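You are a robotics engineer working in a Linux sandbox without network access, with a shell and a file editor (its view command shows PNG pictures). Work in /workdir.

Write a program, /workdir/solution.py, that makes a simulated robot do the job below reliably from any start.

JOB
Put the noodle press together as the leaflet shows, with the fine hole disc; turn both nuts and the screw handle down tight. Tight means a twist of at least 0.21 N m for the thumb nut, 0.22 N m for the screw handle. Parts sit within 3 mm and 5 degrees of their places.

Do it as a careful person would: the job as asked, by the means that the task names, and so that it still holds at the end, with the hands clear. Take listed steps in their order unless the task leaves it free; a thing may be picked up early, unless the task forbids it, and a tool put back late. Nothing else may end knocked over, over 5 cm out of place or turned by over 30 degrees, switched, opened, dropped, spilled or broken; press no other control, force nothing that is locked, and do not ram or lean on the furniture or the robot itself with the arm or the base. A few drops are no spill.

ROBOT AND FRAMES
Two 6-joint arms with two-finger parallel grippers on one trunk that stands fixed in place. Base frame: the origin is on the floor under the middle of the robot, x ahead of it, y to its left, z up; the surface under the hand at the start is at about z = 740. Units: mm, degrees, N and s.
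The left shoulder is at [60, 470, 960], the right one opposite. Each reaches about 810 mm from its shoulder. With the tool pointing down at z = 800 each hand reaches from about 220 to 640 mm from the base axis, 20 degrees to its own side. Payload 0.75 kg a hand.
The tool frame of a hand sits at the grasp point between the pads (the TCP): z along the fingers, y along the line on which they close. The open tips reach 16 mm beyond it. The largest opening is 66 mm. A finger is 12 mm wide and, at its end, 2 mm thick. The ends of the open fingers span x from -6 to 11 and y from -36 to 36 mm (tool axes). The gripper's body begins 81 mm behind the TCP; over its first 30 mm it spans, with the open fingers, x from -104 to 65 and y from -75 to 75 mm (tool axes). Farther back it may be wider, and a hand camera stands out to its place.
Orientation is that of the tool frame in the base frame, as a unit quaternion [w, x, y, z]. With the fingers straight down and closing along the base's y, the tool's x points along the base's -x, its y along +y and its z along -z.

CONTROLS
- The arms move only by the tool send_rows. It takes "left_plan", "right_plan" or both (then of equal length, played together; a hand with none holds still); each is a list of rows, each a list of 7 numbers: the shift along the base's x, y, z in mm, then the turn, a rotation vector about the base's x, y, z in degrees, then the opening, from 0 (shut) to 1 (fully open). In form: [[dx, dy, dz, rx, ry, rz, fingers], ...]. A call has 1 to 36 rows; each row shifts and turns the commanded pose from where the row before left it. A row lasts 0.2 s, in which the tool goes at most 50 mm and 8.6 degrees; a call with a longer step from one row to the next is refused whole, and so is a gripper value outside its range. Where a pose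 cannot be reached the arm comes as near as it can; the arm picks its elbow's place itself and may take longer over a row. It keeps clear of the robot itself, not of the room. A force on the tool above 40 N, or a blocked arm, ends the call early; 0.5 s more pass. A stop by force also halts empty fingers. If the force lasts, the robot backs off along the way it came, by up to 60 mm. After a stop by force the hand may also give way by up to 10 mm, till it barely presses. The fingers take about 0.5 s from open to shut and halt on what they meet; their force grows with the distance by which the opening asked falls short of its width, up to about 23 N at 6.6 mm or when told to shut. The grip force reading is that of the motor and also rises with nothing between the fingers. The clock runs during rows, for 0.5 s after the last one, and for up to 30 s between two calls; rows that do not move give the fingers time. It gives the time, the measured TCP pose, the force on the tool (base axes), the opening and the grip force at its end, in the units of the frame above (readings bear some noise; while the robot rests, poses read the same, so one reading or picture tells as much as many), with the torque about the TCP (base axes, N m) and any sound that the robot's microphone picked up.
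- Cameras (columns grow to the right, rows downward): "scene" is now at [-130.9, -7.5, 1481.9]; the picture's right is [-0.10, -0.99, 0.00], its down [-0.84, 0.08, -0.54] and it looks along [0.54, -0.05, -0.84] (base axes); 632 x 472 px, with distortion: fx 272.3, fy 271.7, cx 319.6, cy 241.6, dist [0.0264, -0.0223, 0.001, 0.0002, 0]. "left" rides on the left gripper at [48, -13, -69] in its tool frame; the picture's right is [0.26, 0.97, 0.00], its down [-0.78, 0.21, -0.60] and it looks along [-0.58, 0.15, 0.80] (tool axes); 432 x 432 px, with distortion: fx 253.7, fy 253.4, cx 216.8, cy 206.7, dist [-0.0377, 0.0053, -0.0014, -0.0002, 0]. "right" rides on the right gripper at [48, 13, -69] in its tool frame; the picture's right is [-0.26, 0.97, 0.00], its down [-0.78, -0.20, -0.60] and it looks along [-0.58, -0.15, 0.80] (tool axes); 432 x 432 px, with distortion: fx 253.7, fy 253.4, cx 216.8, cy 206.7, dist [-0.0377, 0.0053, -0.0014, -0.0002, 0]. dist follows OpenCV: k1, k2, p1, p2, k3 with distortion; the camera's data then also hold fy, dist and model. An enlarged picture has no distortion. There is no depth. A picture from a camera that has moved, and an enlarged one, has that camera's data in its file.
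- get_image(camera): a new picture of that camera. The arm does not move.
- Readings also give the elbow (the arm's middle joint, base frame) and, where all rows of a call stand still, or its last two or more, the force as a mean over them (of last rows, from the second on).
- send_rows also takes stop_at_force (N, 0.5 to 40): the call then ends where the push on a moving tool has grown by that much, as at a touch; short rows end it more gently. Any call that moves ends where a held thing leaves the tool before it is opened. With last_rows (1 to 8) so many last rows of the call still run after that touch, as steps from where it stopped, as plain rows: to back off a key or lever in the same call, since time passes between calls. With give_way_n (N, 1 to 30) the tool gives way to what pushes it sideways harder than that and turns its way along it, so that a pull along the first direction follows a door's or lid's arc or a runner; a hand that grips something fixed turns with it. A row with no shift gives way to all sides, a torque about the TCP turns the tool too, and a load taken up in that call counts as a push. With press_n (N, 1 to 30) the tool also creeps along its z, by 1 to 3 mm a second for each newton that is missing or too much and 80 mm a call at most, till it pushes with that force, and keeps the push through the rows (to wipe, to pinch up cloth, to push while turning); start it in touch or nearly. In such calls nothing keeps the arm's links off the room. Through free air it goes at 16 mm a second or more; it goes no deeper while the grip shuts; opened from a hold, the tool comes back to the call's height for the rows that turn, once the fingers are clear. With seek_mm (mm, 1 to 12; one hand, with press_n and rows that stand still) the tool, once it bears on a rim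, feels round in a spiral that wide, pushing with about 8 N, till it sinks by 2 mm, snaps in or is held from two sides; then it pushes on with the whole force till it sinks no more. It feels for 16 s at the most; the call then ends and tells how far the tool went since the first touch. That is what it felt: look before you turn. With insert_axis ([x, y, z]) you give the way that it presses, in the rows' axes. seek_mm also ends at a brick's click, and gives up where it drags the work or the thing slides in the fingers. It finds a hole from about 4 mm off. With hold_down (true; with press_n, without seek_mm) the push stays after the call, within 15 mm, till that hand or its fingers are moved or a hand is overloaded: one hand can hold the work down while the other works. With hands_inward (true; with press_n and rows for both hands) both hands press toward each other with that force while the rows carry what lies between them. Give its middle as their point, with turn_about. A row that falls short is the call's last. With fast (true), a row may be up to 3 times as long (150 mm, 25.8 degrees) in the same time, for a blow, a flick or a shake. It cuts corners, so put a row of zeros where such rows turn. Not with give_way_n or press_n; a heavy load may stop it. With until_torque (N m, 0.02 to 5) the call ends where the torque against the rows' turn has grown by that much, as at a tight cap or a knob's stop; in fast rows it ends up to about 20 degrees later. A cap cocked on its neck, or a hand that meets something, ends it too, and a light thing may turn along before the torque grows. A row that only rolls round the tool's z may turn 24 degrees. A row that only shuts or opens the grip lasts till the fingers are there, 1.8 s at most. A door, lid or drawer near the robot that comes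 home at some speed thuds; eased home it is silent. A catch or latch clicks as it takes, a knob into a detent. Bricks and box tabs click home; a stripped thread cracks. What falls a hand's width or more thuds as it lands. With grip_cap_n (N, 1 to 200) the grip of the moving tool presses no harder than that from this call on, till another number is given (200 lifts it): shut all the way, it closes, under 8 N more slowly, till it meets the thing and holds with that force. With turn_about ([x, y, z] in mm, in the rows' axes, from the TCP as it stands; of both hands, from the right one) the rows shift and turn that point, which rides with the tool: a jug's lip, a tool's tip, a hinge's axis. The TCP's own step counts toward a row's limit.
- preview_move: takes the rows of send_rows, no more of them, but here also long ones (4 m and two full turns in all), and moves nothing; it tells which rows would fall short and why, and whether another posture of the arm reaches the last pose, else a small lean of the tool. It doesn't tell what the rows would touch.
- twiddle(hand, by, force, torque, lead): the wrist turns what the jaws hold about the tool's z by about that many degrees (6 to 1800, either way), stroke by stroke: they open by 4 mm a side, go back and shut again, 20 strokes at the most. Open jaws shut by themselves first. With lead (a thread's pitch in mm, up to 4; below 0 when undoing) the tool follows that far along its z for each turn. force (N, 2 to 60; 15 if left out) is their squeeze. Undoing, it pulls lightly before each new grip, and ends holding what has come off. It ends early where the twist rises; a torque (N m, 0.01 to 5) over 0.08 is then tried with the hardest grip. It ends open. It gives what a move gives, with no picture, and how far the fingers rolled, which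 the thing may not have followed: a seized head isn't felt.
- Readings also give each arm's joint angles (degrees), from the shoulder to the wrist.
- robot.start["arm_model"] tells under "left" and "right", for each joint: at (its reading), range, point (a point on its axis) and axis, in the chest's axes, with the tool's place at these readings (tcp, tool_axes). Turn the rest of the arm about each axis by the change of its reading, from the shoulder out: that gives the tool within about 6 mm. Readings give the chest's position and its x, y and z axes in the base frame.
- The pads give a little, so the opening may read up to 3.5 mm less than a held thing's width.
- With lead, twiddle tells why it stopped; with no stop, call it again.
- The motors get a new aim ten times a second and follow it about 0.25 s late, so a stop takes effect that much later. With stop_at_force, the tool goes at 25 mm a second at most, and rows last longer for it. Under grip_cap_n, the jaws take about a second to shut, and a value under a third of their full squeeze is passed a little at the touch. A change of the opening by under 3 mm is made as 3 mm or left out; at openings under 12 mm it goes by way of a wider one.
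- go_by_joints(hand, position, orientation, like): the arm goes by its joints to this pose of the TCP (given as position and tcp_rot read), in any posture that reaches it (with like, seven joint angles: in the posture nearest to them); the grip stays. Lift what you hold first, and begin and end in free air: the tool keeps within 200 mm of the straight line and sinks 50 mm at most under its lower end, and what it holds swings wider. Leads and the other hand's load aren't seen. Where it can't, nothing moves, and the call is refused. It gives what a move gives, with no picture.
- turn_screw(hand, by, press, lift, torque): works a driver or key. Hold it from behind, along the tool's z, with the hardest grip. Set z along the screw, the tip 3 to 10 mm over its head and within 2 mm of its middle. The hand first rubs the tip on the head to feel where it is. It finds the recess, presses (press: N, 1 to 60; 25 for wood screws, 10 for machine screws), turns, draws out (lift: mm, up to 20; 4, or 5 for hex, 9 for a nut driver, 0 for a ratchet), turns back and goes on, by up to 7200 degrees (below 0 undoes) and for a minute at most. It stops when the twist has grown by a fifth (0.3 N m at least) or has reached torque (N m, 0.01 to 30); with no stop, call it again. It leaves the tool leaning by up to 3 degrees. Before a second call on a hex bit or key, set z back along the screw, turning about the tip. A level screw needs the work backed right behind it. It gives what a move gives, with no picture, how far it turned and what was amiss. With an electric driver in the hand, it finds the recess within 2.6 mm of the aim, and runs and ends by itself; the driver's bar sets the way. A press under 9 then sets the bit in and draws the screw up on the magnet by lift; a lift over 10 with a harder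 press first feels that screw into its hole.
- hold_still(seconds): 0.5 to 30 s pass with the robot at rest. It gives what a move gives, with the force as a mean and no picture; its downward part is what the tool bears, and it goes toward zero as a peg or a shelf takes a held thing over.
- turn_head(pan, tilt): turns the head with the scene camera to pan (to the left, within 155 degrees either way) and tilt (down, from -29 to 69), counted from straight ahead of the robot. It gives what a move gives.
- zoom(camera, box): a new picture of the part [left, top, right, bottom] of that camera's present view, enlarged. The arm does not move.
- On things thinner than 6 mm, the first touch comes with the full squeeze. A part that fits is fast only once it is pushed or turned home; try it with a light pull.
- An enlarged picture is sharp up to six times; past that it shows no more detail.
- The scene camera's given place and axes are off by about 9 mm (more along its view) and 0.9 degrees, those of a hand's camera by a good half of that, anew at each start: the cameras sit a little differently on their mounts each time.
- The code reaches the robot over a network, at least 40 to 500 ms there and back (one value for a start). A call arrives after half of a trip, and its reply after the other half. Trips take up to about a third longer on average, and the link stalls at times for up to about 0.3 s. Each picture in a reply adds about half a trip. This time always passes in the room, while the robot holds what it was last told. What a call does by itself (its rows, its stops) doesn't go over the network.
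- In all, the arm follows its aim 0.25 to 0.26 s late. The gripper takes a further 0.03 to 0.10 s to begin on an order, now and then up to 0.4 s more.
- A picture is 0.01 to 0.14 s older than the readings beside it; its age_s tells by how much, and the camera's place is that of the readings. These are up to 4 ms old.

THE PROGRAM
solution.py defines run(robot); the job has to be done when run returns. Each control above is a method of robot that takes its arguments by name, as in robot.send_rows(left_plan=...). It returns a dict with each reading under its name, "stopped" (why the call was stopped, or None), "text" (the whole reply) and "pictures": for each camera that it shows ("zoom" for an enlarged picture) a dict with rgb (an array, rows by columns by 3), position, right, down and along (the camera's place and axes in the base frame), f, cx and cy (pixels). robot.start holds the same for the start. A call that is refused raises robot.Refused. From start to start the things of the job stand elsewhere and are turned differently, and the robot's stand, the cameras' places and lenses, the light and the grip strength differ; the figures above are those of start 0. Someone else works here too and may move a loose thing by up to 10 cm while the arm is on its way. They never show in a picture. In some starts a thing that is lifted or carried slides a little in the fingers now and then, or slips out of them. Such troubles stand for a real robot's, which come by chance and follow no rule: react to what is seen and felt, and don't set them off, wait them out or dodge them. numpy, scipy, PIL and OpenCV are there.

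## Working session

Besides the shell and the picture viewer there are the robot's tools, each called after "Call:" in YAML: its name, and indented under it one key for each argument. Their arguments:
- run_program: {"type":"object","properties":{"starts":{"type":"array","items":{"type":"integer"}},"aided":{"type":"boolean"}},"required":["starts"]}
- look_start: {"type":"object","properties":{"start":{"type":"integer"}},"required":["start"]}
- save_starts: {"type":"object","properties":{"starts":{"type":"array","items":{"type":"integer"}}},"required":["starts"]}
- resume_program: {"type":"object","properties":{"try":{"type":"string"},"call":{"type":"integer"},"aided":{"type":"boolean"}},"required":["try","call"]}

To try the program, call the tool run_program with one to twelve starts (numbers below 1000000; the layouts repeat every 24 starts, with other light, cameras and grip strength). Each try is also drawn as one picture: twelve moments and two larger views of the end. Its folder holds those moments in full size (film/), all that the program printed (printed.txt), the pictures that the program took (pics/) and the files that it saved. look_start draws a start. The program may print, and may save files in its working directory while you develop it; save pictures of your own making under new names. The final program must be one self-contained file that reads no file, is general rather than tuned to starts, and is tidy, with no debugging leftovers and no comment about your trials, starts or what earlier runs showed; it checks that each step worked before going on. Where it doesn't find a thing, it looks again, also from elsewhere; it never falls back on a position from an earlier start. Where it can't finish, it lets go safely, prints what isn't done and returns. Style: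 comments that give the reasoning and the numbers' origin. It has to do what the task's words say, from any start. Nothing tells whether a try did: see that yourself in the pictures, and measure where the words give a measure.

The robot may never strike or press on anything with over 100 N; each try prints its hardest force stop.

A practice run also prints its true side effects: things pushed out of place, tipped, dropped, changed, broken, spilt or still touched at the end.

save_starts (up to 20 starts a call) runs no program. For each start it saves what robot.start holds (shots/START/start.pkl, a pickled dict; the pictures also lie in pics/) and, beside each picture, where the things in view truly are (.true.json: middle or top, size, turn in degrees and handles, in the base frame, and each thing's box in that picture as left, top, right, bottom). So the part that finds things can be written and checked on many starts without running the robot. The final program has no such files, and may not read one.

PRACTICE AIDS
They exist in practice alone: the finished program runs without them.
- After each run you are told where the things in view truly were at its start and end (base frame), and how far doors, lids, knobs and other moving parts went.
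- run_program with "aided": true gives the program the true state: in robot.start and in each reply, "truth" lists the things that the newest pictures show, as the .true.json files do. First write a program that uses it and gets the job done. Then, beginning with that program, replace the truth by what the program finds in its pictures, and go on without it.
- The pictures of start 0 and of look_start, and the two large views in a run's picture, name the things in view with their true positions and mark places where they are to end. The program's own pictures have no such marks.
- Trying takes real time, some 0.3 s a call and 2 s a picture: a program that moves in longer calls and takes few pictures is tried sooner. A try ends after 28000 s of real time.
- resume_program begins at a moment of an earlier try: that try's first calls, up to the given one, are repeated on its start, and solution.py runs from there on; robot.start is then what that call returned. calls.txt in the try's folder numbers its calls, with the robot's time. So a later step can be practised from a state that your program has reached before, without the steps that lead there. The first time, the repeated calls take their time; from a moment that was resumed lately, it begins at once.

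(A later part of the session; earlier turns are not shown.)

```bash
cd /workdir && cat src/85_plan.py
```

```text
# ---------------------------------------------------------------- where to take a thing, and how to get it to its place

# hold is the tool's pose in the thing's frame; a plumb grip is one by which the wrist can screw the thing home.
Grip = collections.namedtuple("Grip", "hold width opening cost plumb")
Move = collections.namedtuple("Move", "cost thing arm grip seat")
HOVER = 6.0  # the height over a rim from which a thing is lowered


def aimed(point, depth, tilt=0.0, lean=0.0, x=2.0):
    """The tool pose that has a point so deep between the fingers, tilted about the line on which they close
    and leaning across it. The pads' middle is 2 mm to the tool's +x."""
    turn = rot((lean, 0, 0)) @ rot((0, 180 - tilt, 0))
    return pose(point - turn @ (x, 0, TIP - depth), turn)


def grips(point, depth, width, opening, most, lean=0.0, base=pose(), cost=0.0, plumb=False):
    """Grips at every tilt up to most. Tilting keeps the pads flat on upright walls, and adds to the reach."""
    return [Grip(base @ aimed(point, depth, tilt, lean), width, opening, cost + (tilt / 30) ** 2, plumb)
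            for tilt in (*range(-50, 41, 10), 45, 50, 55) if abs(tilt) <= most]


def on_screw(x, z, yaw):
    """Frames at a point of the lying screw, in which a grip comes down on either flat side of the handle."""
    return [pose((x, 0, z), (side, 0, 0)) @ spun(yaw + turn) for side in (90, -90) for turn in (0, 180)]


GRIPS = {
    # The dish is too wide, so it is pinched by its wall. It hangs level when the fingers lean out with the
    # wall's inner side, by 21 degrees.
    DISH: grips((0, 46, 11.5), 6.5, 3.5, 12, 40, -21) + grips((0, -46, 11.5), 6.5, 3.5, 12, 40, 21),
    DISC: grips((0, 0, 2), 4, 51, WIDEST, 50),
    BARREL: grips((0, 0, 44), 9, 50, WIDEST, 55),
    PISTON: grips((0, 0, 65), 9, 17.8, 40, 55),
    # Far away, the bar can only be had by its round boss, with the fingers pointing outward.
    BAR: [grip for x in (0, -25, 25, -50, 50) for grip in grips((x, 0, 8.5), 4.5, 30, 44, 40, cost=abs(x) / 12)]
         + [grip for yaw in range(30, 151, 20) for grip in grips((0, 0, 20), 2, 28, 42, 40, base=spun(yaw), cost=6)],
    NUT: [Grip(aimed((0, 0, 10), 4.5, x=0), 29.7, 46, 0, True), *grips((0, 0, 10), 4.5, 29.7, 46, 55)],
    # The screw can swing between fingers that hold its handle by the ends. By its shank, or by one half of
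    # the handle, it is only carried.
    SCREW: [grip for base in on_screw(0, 90, 90) for grip in grips((0, 0, 0), 6.5, 62, WIDEST, 30, base=base, plumb=True)]
           + [grip for base in on_screw(0, 44, 90) for grip in grips((0, 0, 0), 7, 12, 30, 55, base=base)]
           + [grip for base in on_screw(-21, 90, 0) + on_screw(21, 90, 0)
              for grip in grips((0, 0, 0), 5.5, 18, 34, 55, base=base, cost=3)],
}


def spins(kind):
    """The turns about its own axis that leave a thing looking the same."""
    return range(0, 360, kind.period or 10)


def way_out(tool):
    """The steepest direction in which the fingers leave a thing without brushing it."""
    return unit(UP - tool[:3, 1] * tool[2, 1])


def released(grip):
    """The opening that lets go."""
    return min(grip.width + 12, grip.opening)


class Seat(collections.namedtuple("Seat", "parent local gate lift drop sideways plumb", defaults=(0, 35, 0, 0, False))):
    """Where a thing is to go: a pose on a parent (None for the table). Over that, in mm: gate is the rim that
    it has to pass, lift the height over the rim from which the hand first looks, and drop where it is let go.
    sideways is how far it has to come in from the side."""

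    @property
    def place(self):
        return self.local if self.parent is None else self.parent.place @ self.local

    def turned(self, kind, angle):
        middle = apply(self.local, (0, 0, kind.shape.middle[2]))
        return self._replace(local=turned_about(self.local, middle, angle * UP))

    def way(self, hold):
        """The tool's poses on the way in; the last but one hovers over the rim."""
        place = self.place
        tool = place @ hold
        way = [shifted(tool, (self.gate + HOVER) * UP), shifted(tool, self.drop * UP)]
        if self.sideways:
            # The inner finger passes the ring only if it leans 9 degrees more, which tips the dish on its near edge.
            out = unit((tool - place)[:3, 3] * (1, 1, 0))
            way = [turned_about(each, place[:3, 3] + 41 * out, 9 * np.cross(UP, out)) for each in way]
            side = self.parent.place[:3, 1]
            way.insert(0, shifted(way[0], self.sideways * side * np.sign(side @ out) + 6 * UP))
        return [shifted(way[0], self.lift * UP)] + way


class Planner:
    """Chooses hand, grip and turn for taking one thing somewhere. others are the kinds and poses of the rest."""

    def __init__(self, rig, thing, others=None):
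        self.rig, self.thing, self.kind = rig, thing, thing.kind
        self.others = rig.layout(but=[thing]) if others is None else others
        self.obstacles = Obstacles(self.others)
        self.grips = sorted(GRIPS[self.kind], key=lambda grip: grip.cost)
        self._takes = {}

    def take(self, arm, grip, place):
        """The least strain with which this grip takes the thing from a place, and the grip so turned."""
        key = arm, id(grip), place.tobytes()
        if key not in self._takes:
            options = [(np.inf, None)]
            for hold in (spun(spin) @ grip.hold for spin in spins(self.kind)):
                tool = place @ hold
                # The tips stay off the table, at the cost of a shallower grip. Only for a disc they go right down.
                sunk = max(0, TABLE + (0 if self.kind is DISC else 1.5) - lowest_tip(tool, grip.opening))
                if tool[2, 2] < -0.45 and sunk < (8 if self.kind is DISC else 3):
                    tool = shifted(tool, sunk * UP)
                    way = [shifted(tool, by * way_out(tool)) for by in (60, 25, 0)]
                    options.append((arm.strain(way, self.obstacles, grip.opening) + sunk / 2,
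                                    grip._replace(hold=inv(place) @ tool)))
            self._takes[key] = min(options, key=lambda option: option[0])
        return self._takes[key]

    def options(self, arms, place=None):
        """Cost, hand and grip for each way to take the thing: from a place, or as it is now."""
        holder = self.thing.parent
        if place is None and holder in self.rig.arms:
            return [(0.0, holder, holder.held._replace(hold=inv(self.thing.local)))] * (holder in arms)
        place = self.thing.place if place is None else place
        takes = ((arm, *self.take(arm, grip, place)) for grip in self.grips for arm in arms)
        return ((cost + grip.cost, arm, grip) for arm, cost, grip in takes if grip)

    def takers(self):
        return [arm for arm in self.rig.arms if any(self.options([arm]))]

    def put(self, arm, grip, seat):
        """The least strain with which the thing, so held, goes to the seat, and the seat so turned."""
        if seat.plumb and not grip.plumb:
            return np.inf, None
        if seat.plumb and self.kind is SCREW:
            return 0.0, seat  # it changes its pose in the fingers on the way, and the frame stands within reach
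        options = [(np.inf, None)]
        for angle in spins(self.kind) if seat.parent else range(0, 360, 20):
            turned = seat.turned(self.kind, angle)
            way = turned.way(grip.hold)
            way[-1] = shifted(way[-1], (3 if seat.parent else 7) * UP)  # at the very end the fingers may touch
            cost = arm.strain(way, self.obstacles, released(grip), least=1)
            if np.isfinite(cost):
                # Up to the seat itself, the thing needs room of its own.
                load = [moved_balls(tool @ inv(grip.hold), self.kind.balls) for tool in way[:-2 if seat.parent else None]]
                if self.obstacles.room(np.vstack(load), table=False) > (4 if seat.parent else 18):
                    options.append((cost, turned))
        return min(options, key=lambda option: option[0])

    def direct(self, seat, arms, place=None):
        """The best move straight to the seat; None if there is none."""
        best = None
        for cost, arm, grip in self.options(arms, place):
            if best and grip.cost > best.cost:
                break
            if not best or cost < best.cost:
                more, turned = self.put(arm, grip, seat)
                if turned and (not best or cost + more < best.cost):
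                    best = Move(cost + more, self.thing, arm, grip, turned)
        return best

    def aside(self, toward, onward):
        """The best move to a free spot on the table, near one of these arms. onward tells what it would cost
        to go on from a pose there, or None if that pose will not do."""
        def beyond(point, arms):
            return min(max(norm((point - arm.link.shoulder)[:2]) - 470, 0) for arm in arms)

        def promise(spot):
            room = self.obstacles.room(np.array([[*spot, radius]]), table=False, enough=60)
            return np.inf if room < 15 else (1.5 * beyond(spot, toward) + beyond(spot, takers) - 2 * room
                                             + 0.1 * norm(spot - self.thing.middle))

        takers = self.takers()
        if not takers:
            return None
        lying = self.kind.lying(0, 0)
        lying = shifted(lying, -apply(lying, self.kind.shape.middle) * (1, 1, 0))
        radius = np.ptp(apply(lying, self.kind.balls[:, :3])[:, :2], axis=0).min() / 2
        spots = grid(np.arange(self.rig.near + 30 + radius, 600, 35), np.arange(-560, 561, 35), [TABLE + 10])
        moves = []
        for spot in sorted(spots, key=promise)[:90]:
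            seat = Seat(None, shifted(lying, spot * (1, 1, 0)))
            # A first guess at the turn spares most of the search for a move.
            move = any(onward(seat.turned(self.kind, angle).place) is not None
                       for angle in range(0, max(self.kind.period, 1), 60)) and self.direct(seat, takers)
            if move and apply(move.seat.place, self.kind.balls[:, :3])[:, 0].min() > self.rig.near + 20:
                more = onward(move.seat.place)
                moves += [] if more is None else [move._replace(cost=move.cost + more)]
            if len(moves) == 3:
                break
        return min(moves, key=lambda move: move.cost, default=None)

    def route(self, seat, arms):
        """The move to the seat, or else one to a spot from which another hand or grip gets the thing there."""
        def onward(place):
            move = self.direct(seat, putters, place)
            return move and move.cost

        move = self.direct(seat, arms)
        if move:
            return move
        putters = [arm for arm in arms if any(np.isfinite(self.put(arm, grip, seat)[0]) for grip in self.grips)]
        return self.aside(putters, onward) if putters else None


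def make_room(rig, thing, seat, arms, movable):
    """A move that takes away one of the movable parts, if that part keeps the thing from its seat."""
    def distance(other):
        return min(norm((other.middle - point)[:2]) for point in (thing.middle, seat.place[:3, 3]))

    for other in sorted((other for other in movable if distance(other) < 220), key=distance):
        rest = rig.layout(but=[thing, other])
        if Planner(rig, thing, rest).route(seat, arms):
            def onward(place):
                middle = apply(place, other.shape.middle)
                return 0 if min(norm((middle - point)[:2]) for point in (thing.middle, seat.place[:3, 3])) > 220 else None

            move = Planner(rig, other).aside(rig.arms, onward)
            if move:
                return move
    return None


# ---------------------------------------------------------------- bringing the frame within reach

# path holds the frame's poses; in_way the loose parts that lie on it.
Haul = collections.namedtuple("Haul", "cost arm post path in_way hold")
BAR_SEAT, NUT_SEAT, BOSS_TOP = 190.0, 204.0, 212.0
PINCH = 96.0  # where a post is pinched: just over the bridge, as low as the fingers get


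def workable(arm, frame, margin=0.0):
    """Whether this arm's wrist gets upright over both studs and over the screw, even margin mm farther out."""
    for point in ((0, 0, BOSS_TOP + 115), (-STUD, 0, STUD_TOP + 42), (STUD, 0, STUD_TOP + 42)):
        point = apply(frame, point)
        out = unit((point - arm.link.shoulder) * (1, 1, 0))
        q = arm.solve(pose(point + margin * out, rot((0, 0, bearing(out))) @ rot((0, 180, 0))))
        if q is None or spare(q) < 3:
            return False
    return True


def towed(frame, post, step):
    """The frame's pose after one post is pulled by a small step. It trails like a cart, held back by the friction
    under its base, which on average acts 62 mm from the middle."""
    across = np.cross(UP, frame[:3, 0]) * post
    turn = np.degrees(across @ step / (62 ** 2 + post ** 2))
    return shifted(turned_about(frame, apply(frame, (post, 0, 0)), turn * UP), step)


def hauls(rig, frame, movable):
    """All pulls on a post, straight or curved, that make the frame workable and keep it off what must stay."""
    base = np.c_[grid(np.linspace(-85, 85, 9), np.linspace(-55, 55, 6), [8]), np.full(54, 10)]
    fixed = Obstacles(rig.layout(but=[thing for thing in rig.things if thing.root is frame or thing in movable]))
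    loose = {thing: Obstacles([(thing.kind, thing.place)]) for thing in movable}
    at_start = fixed.room(moved_balls(frame.place, base), table=False)
    found = []
    for arm, post, aside, bend in itertools.product(rig.arms, (-STUD, STUD), range(-80, 81, 10), (0, -2, 2, -4, 4)):
        way = bearing(arm.link.shoulder - apply(frame.place, (post, 0, 0))) + aside
        path, overhang = [frame.place], 0
        while len(path) < 42 and not workable(arm, path[-1], 12):
            path.append(towed(path[-1], post, 10 * rot((0, 0, way + bend * len(path)))[:, 0]))
            balls = moved_balls(path[-1], base)
            overhang = max(overhang, rig.near - balls[:, 0].min())  # a corner may stand out over the table's edge
            if fixed.room(balls, table=False) < min(at_start - 1 + len(path), 14) or overhang > 35:
                break
        else:
            if len(path) < 42:
                lane = np.vstack([moved_balls(place, base) for place in path[::-3]])
                in_way = {thing for thing in movable if loose[thing].room(lane, table=False) < 15}
                relays = sum(norm((thing.middle - arm.link.shoulder)[:2]) > 620 for thing in movable)
                # A frame that is pushed by its rear post would jack-knife.
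                pushed = max(0, 0.3 - np.sign(post) * np.cos(np.radians(way - yaw_of(frame.place))))
                cost = len(path) / 8 + len(in_way) + 0.7 * relays + 4 * pushed + overhang / 15 + abs(bend) / 6
                found.append(Haul(cost, arm, post, path, in_way, None))
    return sorted(found, key=lambda haul: haul.cost)


def layout_after(rig, frame, place, but=()):
    """The kinds and poses of the things, with the frame and what it bears moved to a place."""
    move = place @ inv(frame.place)
    return [(thing.kind, move @ thing.place if thing.root is frame else thing.place)
            for thing in rig.things if thing not in but]


def pinches(rig, haul, frame):
    """The same haul with its best hold on the post, as the tool's pose at the start; None if there is none."""
    arm, best = haul.arm, None
    poses = [haul.path[k] for k in (0, len(haul.path) // 2, -1)]
    posts = [apply(place, (haul.post, 0, PINCH)) for place in poses]
    pull = unit(posts[-1] - posts[0])
    scenes = [Obstacles(layout_after(rig, frame, place, haul.in_way)) for place in poses]
    for yaw, tilt in itertools.product(range(0, 360, 15), (-55, -45, 35, 45, 55)):
        tool = upright(*posts[0], yaw) @ aimed((0, 0, 0), 11, tilt)
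        # Pulled along the line on which the fingers close, the post cannot creep out between them.
        cost = haul.cost + 3 * (1 - (tool[:3, 1] @ pull) ** 2)
        if best is None or cost < best.cost:
            for post, scene in zip(posts, scenes):
                there = shifted(tool, post - posts[0])
                cost += arm.strain([shifted(there, by * way_off(tool)) for by in (40, 20, 0)], scene, 36) / 3
                if np.isinf(cost):
                    break
            if cost < (best.cost if best else np.inf):
                best = haul._replace(cost=cost, hold=tool)
    return best


def way_off(tool):
    """The direction in which tilted fingers leave an upright post."""
    return unit(unit(-tool[:3, 2] * (1, 1, 0)) + 0.4 * UP)


def best_haul(rig, frame, movable):
    best = None
    for haul in hauls(rig, frame, movable):
        if best and haul.cost + 1.5 > best.cost:
            break
        haul = pinches(rig, haul, frame)
        if haul and (best is None or haul.cost < best.cost):
            best = haul
    for thing in movable if best else ():
        # What the frame would shut in has to go first as well.
        if not Planner(rig, thing, layout_after(rig, frame, best.path[-1], [thing, *best.in_way])).takers():
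            best.in_way.add(thing)
    return best


def out_of_way(rig, frame, haul, thing):
    """A move that takes a part off the frame's path, to where the hauling arm gets at it afterwards."""
    def onward(place):
        if lane.room(moved_balls(place, thing.kind.balls), table=False) > 25:
            for grip in later.grips:
                cost = later.take(haul.arm, grip, place)[0] + grip.cost
                if np.isfinite(cost):
                    return cost
        return None

    lane = Obstacles([(FRAME, place) for place in haul.path[::-2]])
    later = Planner(rig, thing, layout_after(rig, frame, haul.path[-1], [thing]))
    return Planner(rig, thing).aside([haul.arm], onward)
```

```bash
cd /workdir && cat src/87_handle.py src/90_job.py
```

```text
# ---------------------------------------------------------------- taking and putting

def approach(rig, arm, thing, hold, within=1.0):
    """Brings the open fingers round a thing, looking again as they come nearer."""
    def over(height):
        tool = thing.place @ hold
        return shifted(tool, height * way_out(tool))

    rig.travel(arm, arm.reach(over(60)))
    rig.confirm(arm.camera, thing)
    arm.glide(over(30), 12)
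    rig.confirm(arm.camera, thing)
    for _ in range(3):
        arm.settle(over(16), -10 * way_out(arm.place))
        rig.confirm(arm.camera, thing)
        if norm(gap(arm.place, over(16))[:2]) < within:
            break
    arm.glide(over(0), 5)


def holds(arm, width):
    """The pads give, so the opening reads up to 3.5 mm less than the width that they hold."""
    return max(width - 4.5, 0.4) < arm.reading("opening") < width + 2


def close_on(arm, thing, grip):
    arm.grip(0)
    if not holds(arm, grip.width):
        raise Trouble(f"the fingers missed the {thing.name}")
    # Closing draws the thing to the middle between the fingers.
    thing.put(arm, thing.place, [1, 1.5, 1, 2, 2, 1], arm.place)
    arm.load, arm.held = thing, grip


def look_at_load(rig, arm):
    """Finds how the thing lies in the fingers. It may have slid along the pads, or swung between them."""
    thing = arm.load
    if not holds(arm, arm.held.width):
        rig.forget(thing)
        raise Trouble(f"the {thing.name} is no longer in the fingers")
    for doubt in (1, 4):
        thing.loosen([doubt, 0.2, doubt, doubt / 2, 2 * doubt, doubt / 2], arm.place)
        if rig.look(arm.camera, thing):
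            return
    view, pads = arm.camera.shoot(), apply(arm.place, (2, 0, 9))
    doubt, blockers = np.diag(np.square([4, 4, 4, 5, 5, 5])), rig.blockers(view, thing)
    starts = [turned_about(thing.place, pads, angle * arm.place[:3, 1]) for angle in range(-90, 91, 10)]
    best = max((locate(view, thing.shape, start, doubt, blockers) for start in starts), key=lambda fit: fit.merit)
    if best.merit < 0.45:
        raise Trouble(f"the {thing.name} is not as it should be in the fingers")
    thing.put(arm, best.place, [3, 1, 3, 2, 4, 2], arm.place)
    rig.observe(view, thing, start=best.place)


def pick(rig, move):
    thing, arm, grip = move.thing, move.arm, move.grip
    if arm.load is thing:
        return
    rig.park(rig.other(arm))
    arm.grip(grip.opening)
    approach(rig, arm, thing, grip.hold)
    if lowest_tip(arm.place, grip.opening) < TABLE + 1:
        arm.push(shifted(arm.place, -2.5 * UP))
    close_on(arm, thing, grip)
    arm.relax()
    arm.glide(shifted(arm.place, 25 * UP), 6)
    look_at_load(rig, arm)


def let_go(arm, parent, place, sigma):
    """Opens the fingers; the thing is then taken to lie at that place."""
    arm.relax()
    arm.load.put(parent, place, sigma)
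    arm.load = None
    arm.grip(released(arm.held))


def misfit(thing, seat):
    """How far a thing is from its seat: sideways, in height, and in tilt."""
    off = inv(seat.place) @ thing.place
    return norm(off[:2, 3]), off[2, 3], tilt_of(off)


def lay_down(rig, move):
    """Puts the held thing on the table."""
    thing, arm, seat = move.thing, move.arm, move.seat
    rig.travel(arm, arm.reach(seat.way(inv(thing.local))[0]))
    look_at_load(rig, arm)
    _, hover, down = seat.way(inv(thing.local))
    arm.glide(hover, 8)
    for depth in (4, 9):
        if arm.push(shifted(down, -depth * UP))[2] < -2.5:
            break
    if misfit(thing, seat)[1] > 8:
        raise Trouble(f"something lies where the {thing.name} was to go")
    let_go(arm, None, shifted(seat.place, gap(seat.place, thing.place)[:3] * (1, 1, 0)), flat(3, 3))
    arm.glide(shifted(arm.place, 30 * way_out(arm.place)), 8)
    rig.confirm(arm.camera, thing)


def bring(rig, arm, seat):
    """Carries the held thing to just over the rim of its seat."""
    def way():
        return seat.way(inv(arm.load.local))

    rig.travel(arm, arm.reach(way()[0]))
    look_at_load(rig, arm)
    for k in range(1, len(way()) - 1):
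        rig.confirm(arm.camera, seat.parent.root)
        arm.glide(way()[k], 10)
    rig.confirm(arm.camera, seat.parent.root)


def line_up(rig, arm, seat, within):
    """Brings the held thing to rest over the rim, true to a picture that shows it together with its seat."""
    def hover():
        return seat.way(inv(thing.local))[-2]

    thing = arm.load
    # What counts is the part of it that meets the rim: for the bar, that is its two ends.
    rim = [(-STUD, 0, 0), (STUD, 0, 0)] if thing.kind is BAR else [(0, 0, 0)]
    for _ in range(5):
        arm.settle(hover(), within=min(within, 0.7))
        thing.loosen([0.3, 0.1, 0.3, 0.2, 0.5, 0.2], arm.place)
        points = np.r_[thing.outline, thing.outline - (HOVER + 12) * UP, [seat.place[:3, 3]]]
        if thing not in rig.look(arm.camera, seat.parent, thing, points=points):
            look_at_load(rig, arm)
        off = apply(thing.place, rim) - apply(hover() @ thing.local, rim)
        print("lined", off)
        if np.linalg.norm(off[:, :2], axis=1).max() < within:
            break


def lower(rig, arm, seat, within):
    """Lowers the held thing into its seat. Where it is caught on the rim, it is lifted and lined up again."""
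    def height():
        return (arm.place - seat.way(inv(arm.load.local))[-1])[2, 3]

    for _ in range(4):
        line_up(rig, arm, seat, within)
        start, depth = arm.place, height()
        # The joints are soft, about 0.6 N a millimetre, so a few millimetres beyond a touch press but lightly.
        for down in [down for down in (HOVER + 7, HOVER + 12) if down < depth] + [depth + (0 if seat.drop else 2)]:
            short = arm.push(shifted(start, -down * UP))
            print("push", down, short, arm.reading("ft_force"), height())
            if short[2] < -9:
                break
        if height() < 4.5:
            return
        arm.push(start)
    raise Trouble(f"the {arm.load.name} does not go in")


def insert(rig, move, within):
    thing, arm, seat = move.thing, move.arm, move.seat
    bring(rig, arm, seat)
    lower(rig, arm, seat, within)
    let_go(arm, seat.parent, seat.place, [1.5, 1.5, 2, 3, 3, 0.5])
    arm.glide(shifted(arm.place, 25 * way_out(arm.place)), 6)
    rig.confirm(arm.camera, seat.parent.root)
    if not rig.look(arm.camera, thing):
        rig.forget(thing)
    print("seated", thing.name, gap(seat.place, thing.place)); truth(thing.name)


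def slide_in(rig, move):
    """Sets the dish under the bridge. It shifts as it falls flat, so it is taken again till it lies right."""
    thing, arm, seat = move.thing, move.arm, move.seat
    try:
        bring(rig, arm, seat)
        lower(rig, arm, seat, 1.0)
        for attempt in range(4):
            let_go(arm, seat.parent, seat.place, flat(3, 0.5))
            rig.look(arm.camera, seat.parent, thing)
            off = gap(thing.place, seat.place)[:3] * (1, 1, 0)
            print("dish off", off)
            if norm(off) < 1.3 or attempt == 3:
                break
            close_on(arm, thing, move.grip)
            arm.push(shifted(arm.place, off * (1 + 1 / norm(off))), 1.5)
    finally:
        pass
    out = unit((arm.place - seat.place)[:3, 3] * (1, 1, 0))
    arm.glide(shifted(arm.place, 14 * unit(way_out(arm.place) - arm.place[:3, 2])), 4)
    arm.glide(shifted(arm.place, 50 * out + 10 * UP), 8)
    rig.confirm(arm.camera, seat.parent)
    rig.look(arm.camera, thing)
    print("seated", thing.name, gap(seat.place, thing.place)); truth(thing.name)


def drag(rig, frame, haul):
    """Pinches a post and pulls the frame along its path, leg by leg."""
    def post(place):
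        return apply(place, (haul.post, 0, PINCH))

    def before(distance):
        return shifted(haul.hold, post(frame.place) - post(haul.path[0]) + distance * way_off(haul.hold))

    arm = haul.arm
    rig.park(rig.other(arm))
    arm.grip(36)
    rig.travel(arm, arm.reach(before(55)))
    rig.confirm(arm.camera, frame)
    arm.settle(before(25), -10 * way_off(haul.hold))
    rig.confirm(arm.camera, frame)
    arm.glide(before(0), 5)
    try:
        arm.grip(0)
        if not holds(arm, 14):
            raise Trouble("the fingers missed the post")
        start, lag = shifted(arm.place, -post(frame.place)), np.zeros(3)
        for place in [*haul.path[2:-1:2], *haul.path[-1:] * 4]:
            was = arm.place
            # The soft arm trails its command by up to 3 cm under this load; each leg allows for the last one's lag.
            lag = arm.push(shifted(start, post(place) + lag), 5) * (1, 1, 0)
            frame.local = towed(frame.place, haul.post, gap(was, arm.place)[:3] * (1, 1, 0))
            frame.loosen([3, 3, 1, 1, 1, 3])
            rig.confirm(arm.camera, frame)
            print("leg", lag, arm.reading("ft_force"), arm.opening, gap(place, frame.place), tilt_of(frame.place))
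            if not holds(arm, 14) or tilt_of(frame.place) > 6 or norm(lag) > 45:
                raise Trouble("the frame does not follow")
            if workable(arm, frame.place, 10):
                break
    finally:
        arm.relax()
        arm.grip(36)
        arm.glide(shifted(arm.place, 45 * way_off(haul.hold)), 8)
        frame.put(None, FRAME.lying(*frame.place[:2, 3], yaw_of(frame.place)), flat(4, 3))
    rig.confirm(arm.camera, frame)
# ---------------------------------------------------------------- the job

class Job:
    def __init__(self, robot):
        self.rig = Rig(robot)
        new = functools.partial(Thing, self.rig.belief)
        self.leaflet, self.frame, self.block = new(LEAFLET), new(FRAME), new(BLOCK)
        self.dish, self.barrel, self.piston, self.bar, self.screw = map(new, (DISH, BARREL, PISTON, BAR, SCREW))
        self.discs, self.nuts = [new(DISC), new(DISC)], [new(NUT), new(NUT)]
        # Large things are searched for first: a small one may fit a part of a large one.
        self.loose = [self.frame, self.bar, self.dish, self.screw, self.barrel, self.block, self.piston,
                      *self.discs, *self.nuts]
        self.done = []

    def steps(self):
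        """The parts in the leaflet's order, each with its seat and how closely it is lined up (a third of its play)."""
        frame = self.frame
        return [(self.dish, Seat(frame, pose((0, 0, BASE_TOP)), lift=50, sideways=92), 1.0),
                (self.discs[0], Seat(frame, pose((0, 0, LEDGE)), 15, 60, drop=17), 0.8),
                (self.barrel, Seat(frame, pose((0, 0, LEDGE + 3)), 12, 50), 1.0),
                (self.piston, Seat(self.barrel, pose(), 60, 25), 0.6),
                (self.bar, Seat(frame, pose((0, 0, BAR_SEAT)), 30, 20), 0.7),
                (self.nuts[0], Seat(frame, pose((-STUD, 0, NUT_SEAT)), 16, 12, plumb=True), 0.5),
                (self.nuts[1], Seat(frame, pose((STUD, 0, NUT_SEAT)), 16, 12, plumb=True), 0.5),
                (self.screw, Seat(frame, pose((0, 0, BOSS_TOP - 57)), 57, 10, plumb=True), 0.8)]

    # ---- looking

    def overview(self):
        return self.rig.head.panorama(np.r_[grid(*ZONE.T, (TABLE, TABLE + 100)), [[850, 0, TABLE + 290]]])

    def wake(self):
        rig = self.rig
        for arm in rig.arms:
            arm.follow(arm.eased([arm.goal, PARK]))
        view = self.overview()
        rig.discover(view, [self.leaflet], np.array([[560, -350], [900, 350]]))
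        rig.discover(view, self.loose)
        rig.near = near_edge(view)
        self.discs.sort(key=lambda disc: -hole_count(view, disc))
        for arm in rig.arms:
            self.calibrate(arm)
        for disc in self.discs:
            stand = Thing(rig.belief, STAND)
            stand.put(None, STAND.lying(*disc.place[:2, 3]), flat(2))
            rig.things.append(stand)

    def calibrate(self, arm):
        rig = self.rig
        rig.travel(arm, np.array([-35 * np.sign(arm.link.shoulder[1]), -10, 100, 0, 90, 0]))
        for opening in (10, 33, WIDEST):
            arm.grip(opening)
            view = View(arm.camera.enlarge((40, 90), (382, 432)), arm.camera)
            rig.observe(view, arm)
        for rolls in ((-30, 0, 30), (-120, -90, 90, 120)):
            q = rig.vantage(arm, apply(self.frame.place, (0, 0, 80)), 330, rolls)
            if q is not None:
                rig.travel(arm, q)
                view = arm.camera.shoot()
                for thing in sorted(rig.things, key=lambda thing: thing is not self.frame):
                    if arm.camera.sees(thing.outline)[1].mean() > 0.7:
                        rig.observe(view, thing)
        rig.park(arm)

    def survey(self):
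        """Checks where everything stands, since someone may have moved it, and searches for what is missing."""
        rig = self.rig
        for arm in rig.arms:
            rig.park(arm)
        view = self.overview()
        for thing in self.loose:
            if thing in rig.things and thing.parent is None:
                thing.loosen(flat(0.7, 0.5))
                if not rig.observe(view, thing):
                    rig.forget(thing)
        rig.discover(view, [thing for thing in self.loose if thing not in self.done])
        rig.things += [thing for thing in self.done if thing not in rig.things]

    # ---- building

    def movable(self, but=None):
        return [thing for thing, _, _ in self.steps()
                if thing in self.rig.things and thing.parent is None and thing.kind is not DISC and thing is not but]

    def shift(self, move):
        pick(self.rig, move)
        lay_down(self.rig, move)

    def haul(self):
        rig = self.rig
        haul = best_haul(rig, self.frame, self.movable())
        if haul is None:
            raise Trouble("the frame cannot be brought within reach")
        print("HAUL", haul.arm.hand, haul.post, len(haul.path), gap(haul.path[0], haul.path[-1]), [t.name for t in haul.in_way])
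        for thing in haul.in_way:
            move = out_of_way(rig, self.frame, haul, thing)
            if move is None:
                raise Trouble(f"the {thing.name} is in the frame's way")
            self.shift(move)
        drag(rig, self.frame, haul)

    def advance(self, thing, seat, within):
        """One move toward getting the thing into its seat."""
        rig = self.rig
        able = [arm for arm in rig.arms if workable(arm, self.frame.place)]
        arms = able if seat.plumb else rig.arms
        # With the bar on, the frame is top-heavy and its posts are hard to get at: it is pulled near before.
        move = (able or thing is not self.bar) and (
            Planner(rig, thing).route(seat, arms) or make_room(rig, thing, seat, arms, self.movable(but=thing)))
        if move:
            print("MOVE", move.thing.name, move.arm.hand, "cost %.1f" % move.cost, move.seat.place[:3, 3], "tilt", tilt_of(move.thing.place @ move.grip.hold @ pose(turn=(180, 0, 0))))
        if not move and able:
            raise Trouble(f"neither hand gets the {thing.name} to its place")
        elif not move:
            self.haul()
        elif move.seat.parent is None:
            self.shift(move)
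        else:
            pick(rig, move)
            if seat.sideways:
                slide_in(rig, move)
            else:
                insert(rig, move, within)
            self.done.append(thing)

    def recover(self):
        """After a mishap: takes the push off the hands and opens those that hold nothing."""
        for arm in self.rig.arms:
            if arm.load and not holds(arm, arm.held.width):
                self.rig.forget(arm.load)
            if not arm.load and arm.order == 0:
                arm.grip(30)

    def step(self, index):
        for _ in range(10):
            thing, seat, within = self.steps()[index]
            try:
                self.survey()
                checkpoint(self, thing.name)
                if thing not in self.rig.things:
                    raise Trouble(f"the {thing.name} is not to be found")
                self.advance(thing, seat, within)
                if thing in self.done:
                    return
            except Trouble as trouble:
                print("Trouble:", trouble)
                self.recover()
        raise Trouble(f"the {thing.name} is not in its place")
```

```bash
cd /workdir && cat dev/harness.py dev/expH.py dev/expJ.py dev/expG.py dev/show.py tools/build.sh; cat runs/028_start0/calls.txt | tail -40; cat runs/029_start0/calls.txt | tail -8; cat runs/029_start0/printed.txt | tail -30
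```

```text
# ======== DEV HARNESS ========
import pickle,time,os,traceback
exec(open('/workdir/dev/draw.py').read())
class Spy:
    def __init__(s,robot): s._r=robot; s.start=robot.start; s.n=0; s.truth={}; s.t=0; s._note(robot.start)
    def _note(s,r):
        s.t=r.get('time',s.t)
        if r.get('truth'): s.now=r['truth']
    def __getattr__(s,name):
        f=getattr(s._r,name)
        def g(**kw):
            s.n+=1; r=f(**kw); s._note(r)
            if r.get('stopped'): print('  !! stop at call',s.n,name,r['stopped'])
            if 'sound' in r.get('text','').lower() or 'heard' in r.get('text','').lower(): print('  !! sound at',s.n,[l for l in r['text'].split('\n') if 'sound' in l.lower() or 'heard' in l.lower()])
            if name not in('send_rows','zoom','hold_still'): print('  >>',name,kw,[l for l in r['text'].split('\n') if not l.startswith(('left_','right_','chest','head','time'))])
            return r
        return g
SPY=None; LOGV=[]
_locate=locate
def locate(*a):
    f=_locate(*a); LOGV.append(f); del LOGV[:-3]; return f
_observe=Rig.observe
def observe(self,view,node,*a,**k):
    before=node.place; cam=view.camera; rel0=inv(cam.place)@node.place
    ok=_observe(self,view,node,*a,**k); f=LOGV[-1]
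    name=getattr(node,'name','fingers'); d=gap(before,f.place)
    tr=''
    if "now" in SPY.__dict__ and node not in self.arms:
        T=[t for t in SPY.now if NAMES.get(t['name']) is node.kind]
        if T:
            t=min(T,key=lambda t:norm(node.middle-t['centre'])); tr=' err %s tilt %.1f/%s'%(np.round(node.middle-t['centre'],1),tilt_of(node.place),t.get('tilt'))
    print('    [%d] %s sees %-7s %s sc %.2f n %d sur %.1f d %s%s'%(SPY.n,cam.name,name,'ok' if ok else 'NO',f.score,f.count,f.surprise,np.round(d,1),tr))
    os.makedirs('ov',exist_ok=True)
    shape=jaws(node.opening) if node in self.arms else node.shape
    if cam.arm or view.width<700:
        items=[(t.shape,t.place) for t in self.things]+[(jaws(a.opening),a.place) for a in self.arms]
        pickle.dump(dict(jpg=cv2.imencode('.png',view.rgb)[1] if not os.path.exists('ov/%04d.pkl'%SPY.n) or 1 else None,f=view.f,cx=view.cx,cy=view.cy,place=view.place,
            things=[(t.kind.name,t.place) for t in self.things],jaws=[(a.opening,a.place) for a in self.arms],name=name,fit=f.place,ok=ok),open('ov/%04d.pkl'%SPY.n,'wb'))
    elif not os.path.exists('ov/%04d.jpg'%SPY.n): cv2.imwrite('ov/%04d.jpg'%SPY.n,view.rgb[...,::-1])
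    return ok
Rig.observe=observe
_settle=Arm.settle
def settle(self,tool,*a,**k):
    n=SPY.n; _settle(self,tool,*a,**k); print('    settle %s in %d: %s'%(self.hand,SPY.n-n,gap(self.place,tool)))
Arm.settle=settle
def _globals():
    return {k:v for k,v in globals().items() if isinstance(v,(Kind,type)) and getattr(v,'__module__',None)==Kind.__module__}
def checkpoint(job,label=''):
    G=_globals(); ids={id(v):k for k,v in G.items()}; ids.update({id(v.shape):k+'.shape' for k,v in G.items() if isinstance(v,Kind)})
    class P(pickle.Pickler):
        def persistent_id(s,o): return 'robot' if o is job.rig.robot else ids.get(id(o))
    job.rig.last={k:v for k,v in job.rig.last.items() if k!='pictures'}
    with open('ck_%d.pkl'%SPY.n,'wb') as f: P(f).dump(job)
    print('== checkpoint',SPY.n,label,'t=%.0f cpu=%.0f'%(SPY.t,time.process_time()))
def restore(path):
    class U(pickle.Unpickler):
        def persistent_load(s,k): return SPY if k=='robot' else eval(k)
    job=U(open(path,'rb')).load(); SPY.n=int(path.split('_')[-1][:-4])
    for a in job.rig.arms: a.camera.__dict__.setdefault('count',1); a.__dict__.setdefault('held',None)
    job.rig.call('hold_still',seconds=0.5)
    return job
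def spy(robot):
    global SPY
    SPY=Spy(robot); return SPY

_enlarge=Camera.enlarge
def enlarge(self,*a):
    r0=self.arm.read if self.arm else None; p=_enlarge(self,*a)
    if self.arm and norm(gap(r0,self.arm.read)[:3])>.3: print('    crept',gap(r0,self.arm.read))
    return p
Camera.enlarge=enlarge
def truth(*names):
    for t in SPY.__dict__.get('now',[]):
        if any(n in t['name'].split() for n in names) and t['centre'][2]>758 or t['centre'][2]<700: print('    TRUTH',*[v for k,v in t.items() if k not in('box','size')])
def guarded(job,f):
    try: f()
    except Exception:
        checkpoint(job,'CRASH'); raise
np.set_printoptions(precision=1,suppress=True,linewidth=200)
np.set_printoptions(precision=1,suppress=True,linewidth=200)
def run(robot):
    job=Job(spy(robot)); rig=job.rig
    job.wake(); print('near',rig.near,'disc x',job.discs[0].place[0,3])
    for k in range(5):
        thing,seat,within=job.steps()[k]
        for _ in range(4):
            job.survey(); checkpoint(job,thing.name)
            job.advance(thing,seat,within)
            if thing in job.done: break
    job.survey(); checkpoint(job,'end')
def run(robot):
    spy(robot); job=restore('/workdir/runs/028_start0/ck_388.pkl'); rig=job.rig
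    def go():
        arm=rig.arms[1]; thing=arm.load; seat=job.steps()[5][1]
        def tell(l,look=True):
            if look: thing.loosen([.5,.5,.5,1,1,1]); rig.look(arm.camera,thing)
            print(l,'q',arm.q,'F',arm.reading('ft_force'),'T',arm.reading('torque'),'open',arm.reading('opening'),'tool',apply(inv(seat.place),arm.place[:3,3]),'nut',apply(inv(seat.place),thing.place[:3,3])); truth('nut')
        p0=arm.place
        for d in(12,16,20,24,28):
            sh=arm.push(shifted(p0,-d*UP)); print(d,sh); tell('touch')
            if sh[2]<-4: break
        for k in range(3):
            q=arm.goal.copy()
            arm.follow([q+(0,0,0,0,0,a) for a in np.arange(8,101,8)],0); tell('roll')
        checkpoint(job,'rolled')
        p1=arm.place
        print('pull',arm.push(shifted(p1,5*UP))); tell('pull')
        print(arm.push(p1)); arm.relax(); tell('relaxed')
        q=arm.goal.copy(); let_go(arm,job.frame,thing.place,[1,1,2,2,2,1]); tell('open')
        arm.follow(arm.eased([q,q*(1,1,1,1,1,0)]),0)
        for k in range(4):
            r=rig.call('twiddle',hand=arm.hand,by=720,force=15,torque=0.3,lead=1.25); thing.loosen([.5,.5,3,1,1,1]); tell('twiddled')
    guarded(job,go)
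def run(robot):
    spy(robot); job=restore('/workdir/runs/022_start0/ck_47.pkl'); rig=job.rig
    rig.call('hold_still',seconds=0.5)
    thing=job.screw; arm=rig.arms[1]
    def tell(l):
        best=None; v=arm.camera.shoot(); hp=apply(thing.place,(0,0,90)); ax=thing.place[:3,0]
        for a in range(-100,101,10):
            p=pose(hp,ax*a)@pose(-hp)@thing.place
            sp=np.diag(np.square([2,2,2,4,4,4.]))
            f=refine(v,SCREW.shape,p,p,sp,rig.blockers(v,thing),14)
            if best is None or f.merit>best.merit: best=f
        thing.put(arm,best.place,[2,2,2,2,2,2]); _observe(rig,v,thing)
        print('   ',l,'sc %.2f'%best.score,'open',arm.reading('opening'),'force',arm.reading('finger_force'),'handle',apply(thing.local,(0,0,90)),'ang %.0f'%tilt_of(thing.local@pose(turn=(180,0,0))),'tip',thing.place[:3,3]-(0,0,TABLE))
    for cap in(1.0,1.5,2.0):
        print('CAP',cap)
        hp=apply(thing.place,(0,0,90)); p0=arm.place; p0=shifted(p0,hp-apply(p0,(3,0,9.5)))
        arm.glide(shifted(p0,14*UP),5); arm.settle(shifted(p0,14*UP)); arm.glide(p0,4)
        arm.order=0; arm._send([np.zeros(6)]*8,grip_cap_n=cap)
        thing.put(arm, thing.place, [1, 1.5, 1, 2, 2, 1], arm.place); arm.load=thing
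        tell('shut')
        tip=apply(thing.place,(0,0,0))-apply(thing.place,(0,0,90)); tip[2]=0
        def arc(a): return shifted(p0,tip*(1-np.cos(np.radians(a)))+UP*(90*np.sin(np.radians(a))-9.4*(1-np.cos(np.radians(a)))))
        last=0
        for a in(15,30,50,70,90):
            arm.follow([arm.reach(arc(b),arm.goal) for b in np.arange(last+2.5,a+.1,2.5)]); tell(a); last=a
        arm.glide(shifted(arm.place,-4*UP),2); tell('down')
        arm._send([np.zeros(6)]*3,grip_cap_n=200); tell('hard')
        checkpoint(job,'stood')
        if cap==2: break
        arm._send([np.zeros(6)]*3,grip_cap_n=4)
        arm.follow([arm.reach(arc(b),arm.goal) for b in np.arange(90,-.1,-3)]); tell('back')
        arm.push(shifted(arm.place,-2*UP))
        arm.order=WIDEST; arm._send([np.zeros(6)]*3,grip_cap_n=200); arm.load=None
        thing.put(None,thing.place,[3,3,3,3,3,3]); arm.relax(); arm.glide(shifted(arm.place,20*UP)); rig.look(arm.camera,thing)
# usage: show.py run call [call...]  -> /tmp/a.png with overlays
exec(open('/workdir/dev/tools.py').read())
K={k.name:k for k in list(globals().values()) if isinstance(k,Kind)}
class C: place=np.eye(4); arm=None
ims=[]; up=float(os.environ.get('UP',1)); d=glob.glob('/workdir/runs/'+sys.argv[1]+'*')[0]
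for n in sys.argv[2:]:
    e=pickle.load(open(d+'/ov/%04d.pkl'%int(n),'rb')); C.place=e['place']
    v=View(dict(rgb=cv2.imdecode(e['jpg'],1),f=e['f'],cx=e['cx'],cy=e['cy']),C)
    it=[(K[k].shape,p) for k,p in e['things']]+[(jaws(o),p) for o,p in e['jaws']]
    im=overlay(v,[] if os.environ.get('RAW') else it,up,it); cv2.putText(im,'%s %s %s'%(n,e['name'],e['ok']),(3,14),0,.5,(255,0,0),1); ims.append(im)
montage(ims,min(len(ims),int(os.environ.get('COLS',3))))
#!/usr/bin/env python3
import glob,sys,os
os.chdir('/workdir')
s='\n\n\n'.join(open(f).read().strip('\n') for f in sorted(glob.glob('src/*.py'))+sys.argv[1:])+'\n'
exec(compile(s,'s','exec'),{'__name__':'s'}); open('solution.py','w').write(s); print(s.count('\n'),'lines')
374 430.6 s send_rows
375 430.7 s zoom
376 432.4 s send_rows
377 433.6 s send_rows
378 434.9 s send_rows
379 436.7 s send_rows
380 436.8 s zoom
381 444.1 s send_rows
382 444.2 s zoom
383 444.4 s zoom
384 445.8 s send_rows
385 445.8 s zoom
386 447.7 s send_rows
387 449.5 s send_rows
388 449.6 s zoom
389 449.8 s zoom
390 451.4 s send_rows
391 451.5 s zoom
392 454.8 s send_rows
393 454.9 s zoom
394 458.1 s send_rows
395 458.2 s zoom
396 461.5 s send_rows
397 461.6 s zoom
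398 462.6 s send_rows
399 462.7 s zoom
400 464.2 s send_rows
401 464.3 s zoom
402 465.7 s send_rows
403 466.9 s send_rows
404 467.0 s zoom
405 472.3 s send_rows
406 475.6 s twiddle
407 475.7 s zoom
408 477.9 s twiddle
409 477.9 s zoom
410 480.2 s twiddle
411 480.2 s zoom
412 482.5 s twiddle
413 482.5 s zoom
385 441.4 s zoom
386 443.4 s send_rows
387 445.1 s send_rows
388 445.2 s zoom
389 446.3 s hold_still
390 454.1 s send_rows
391 461.9 s send_rows
392 467.1 s send_rows
  !! stop at call 392 send_rows stopped in row 24 (right hand): the force on the tool passed its limit at 40 N (the readings are from after the stop); the commanded pose is now the measured one
== checkpoint 392 CRASH t=467 cpu=0
Traceback (most recent call last):
  File "solution.py", line 2215, in run
    guarded(job,go)
    ~~~~~~~^^^^^^^^
  File "solution.py", line 2187, in guarded
    try: f()
         ~^^
  File "solution.py", line 2202, in go
    sh=arm.push(shifted(p0,-d*UP)); print(d,sh); tell('touch')
  File "solution.py", line 1135, in push
    self.glide(tool, pace, learn=0)
    ~~~~~~~~~~^^^^^^^^^^^^^^^^^^^^^
  File "solution.py", line 1118, in glide
    return self.follow(self.line(tool, pace), learn, **options)
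           ~~~~~~~~~~~^^^^^^^^^^^^^^^^^^^^^^^^^^^^^^^^^^^^^^^^^
  File "solution.py", line 1091, in follow
    raise Trouble(f"the {self.hand} hand met something")
<run_path>.Trouble: the right hand met something
```

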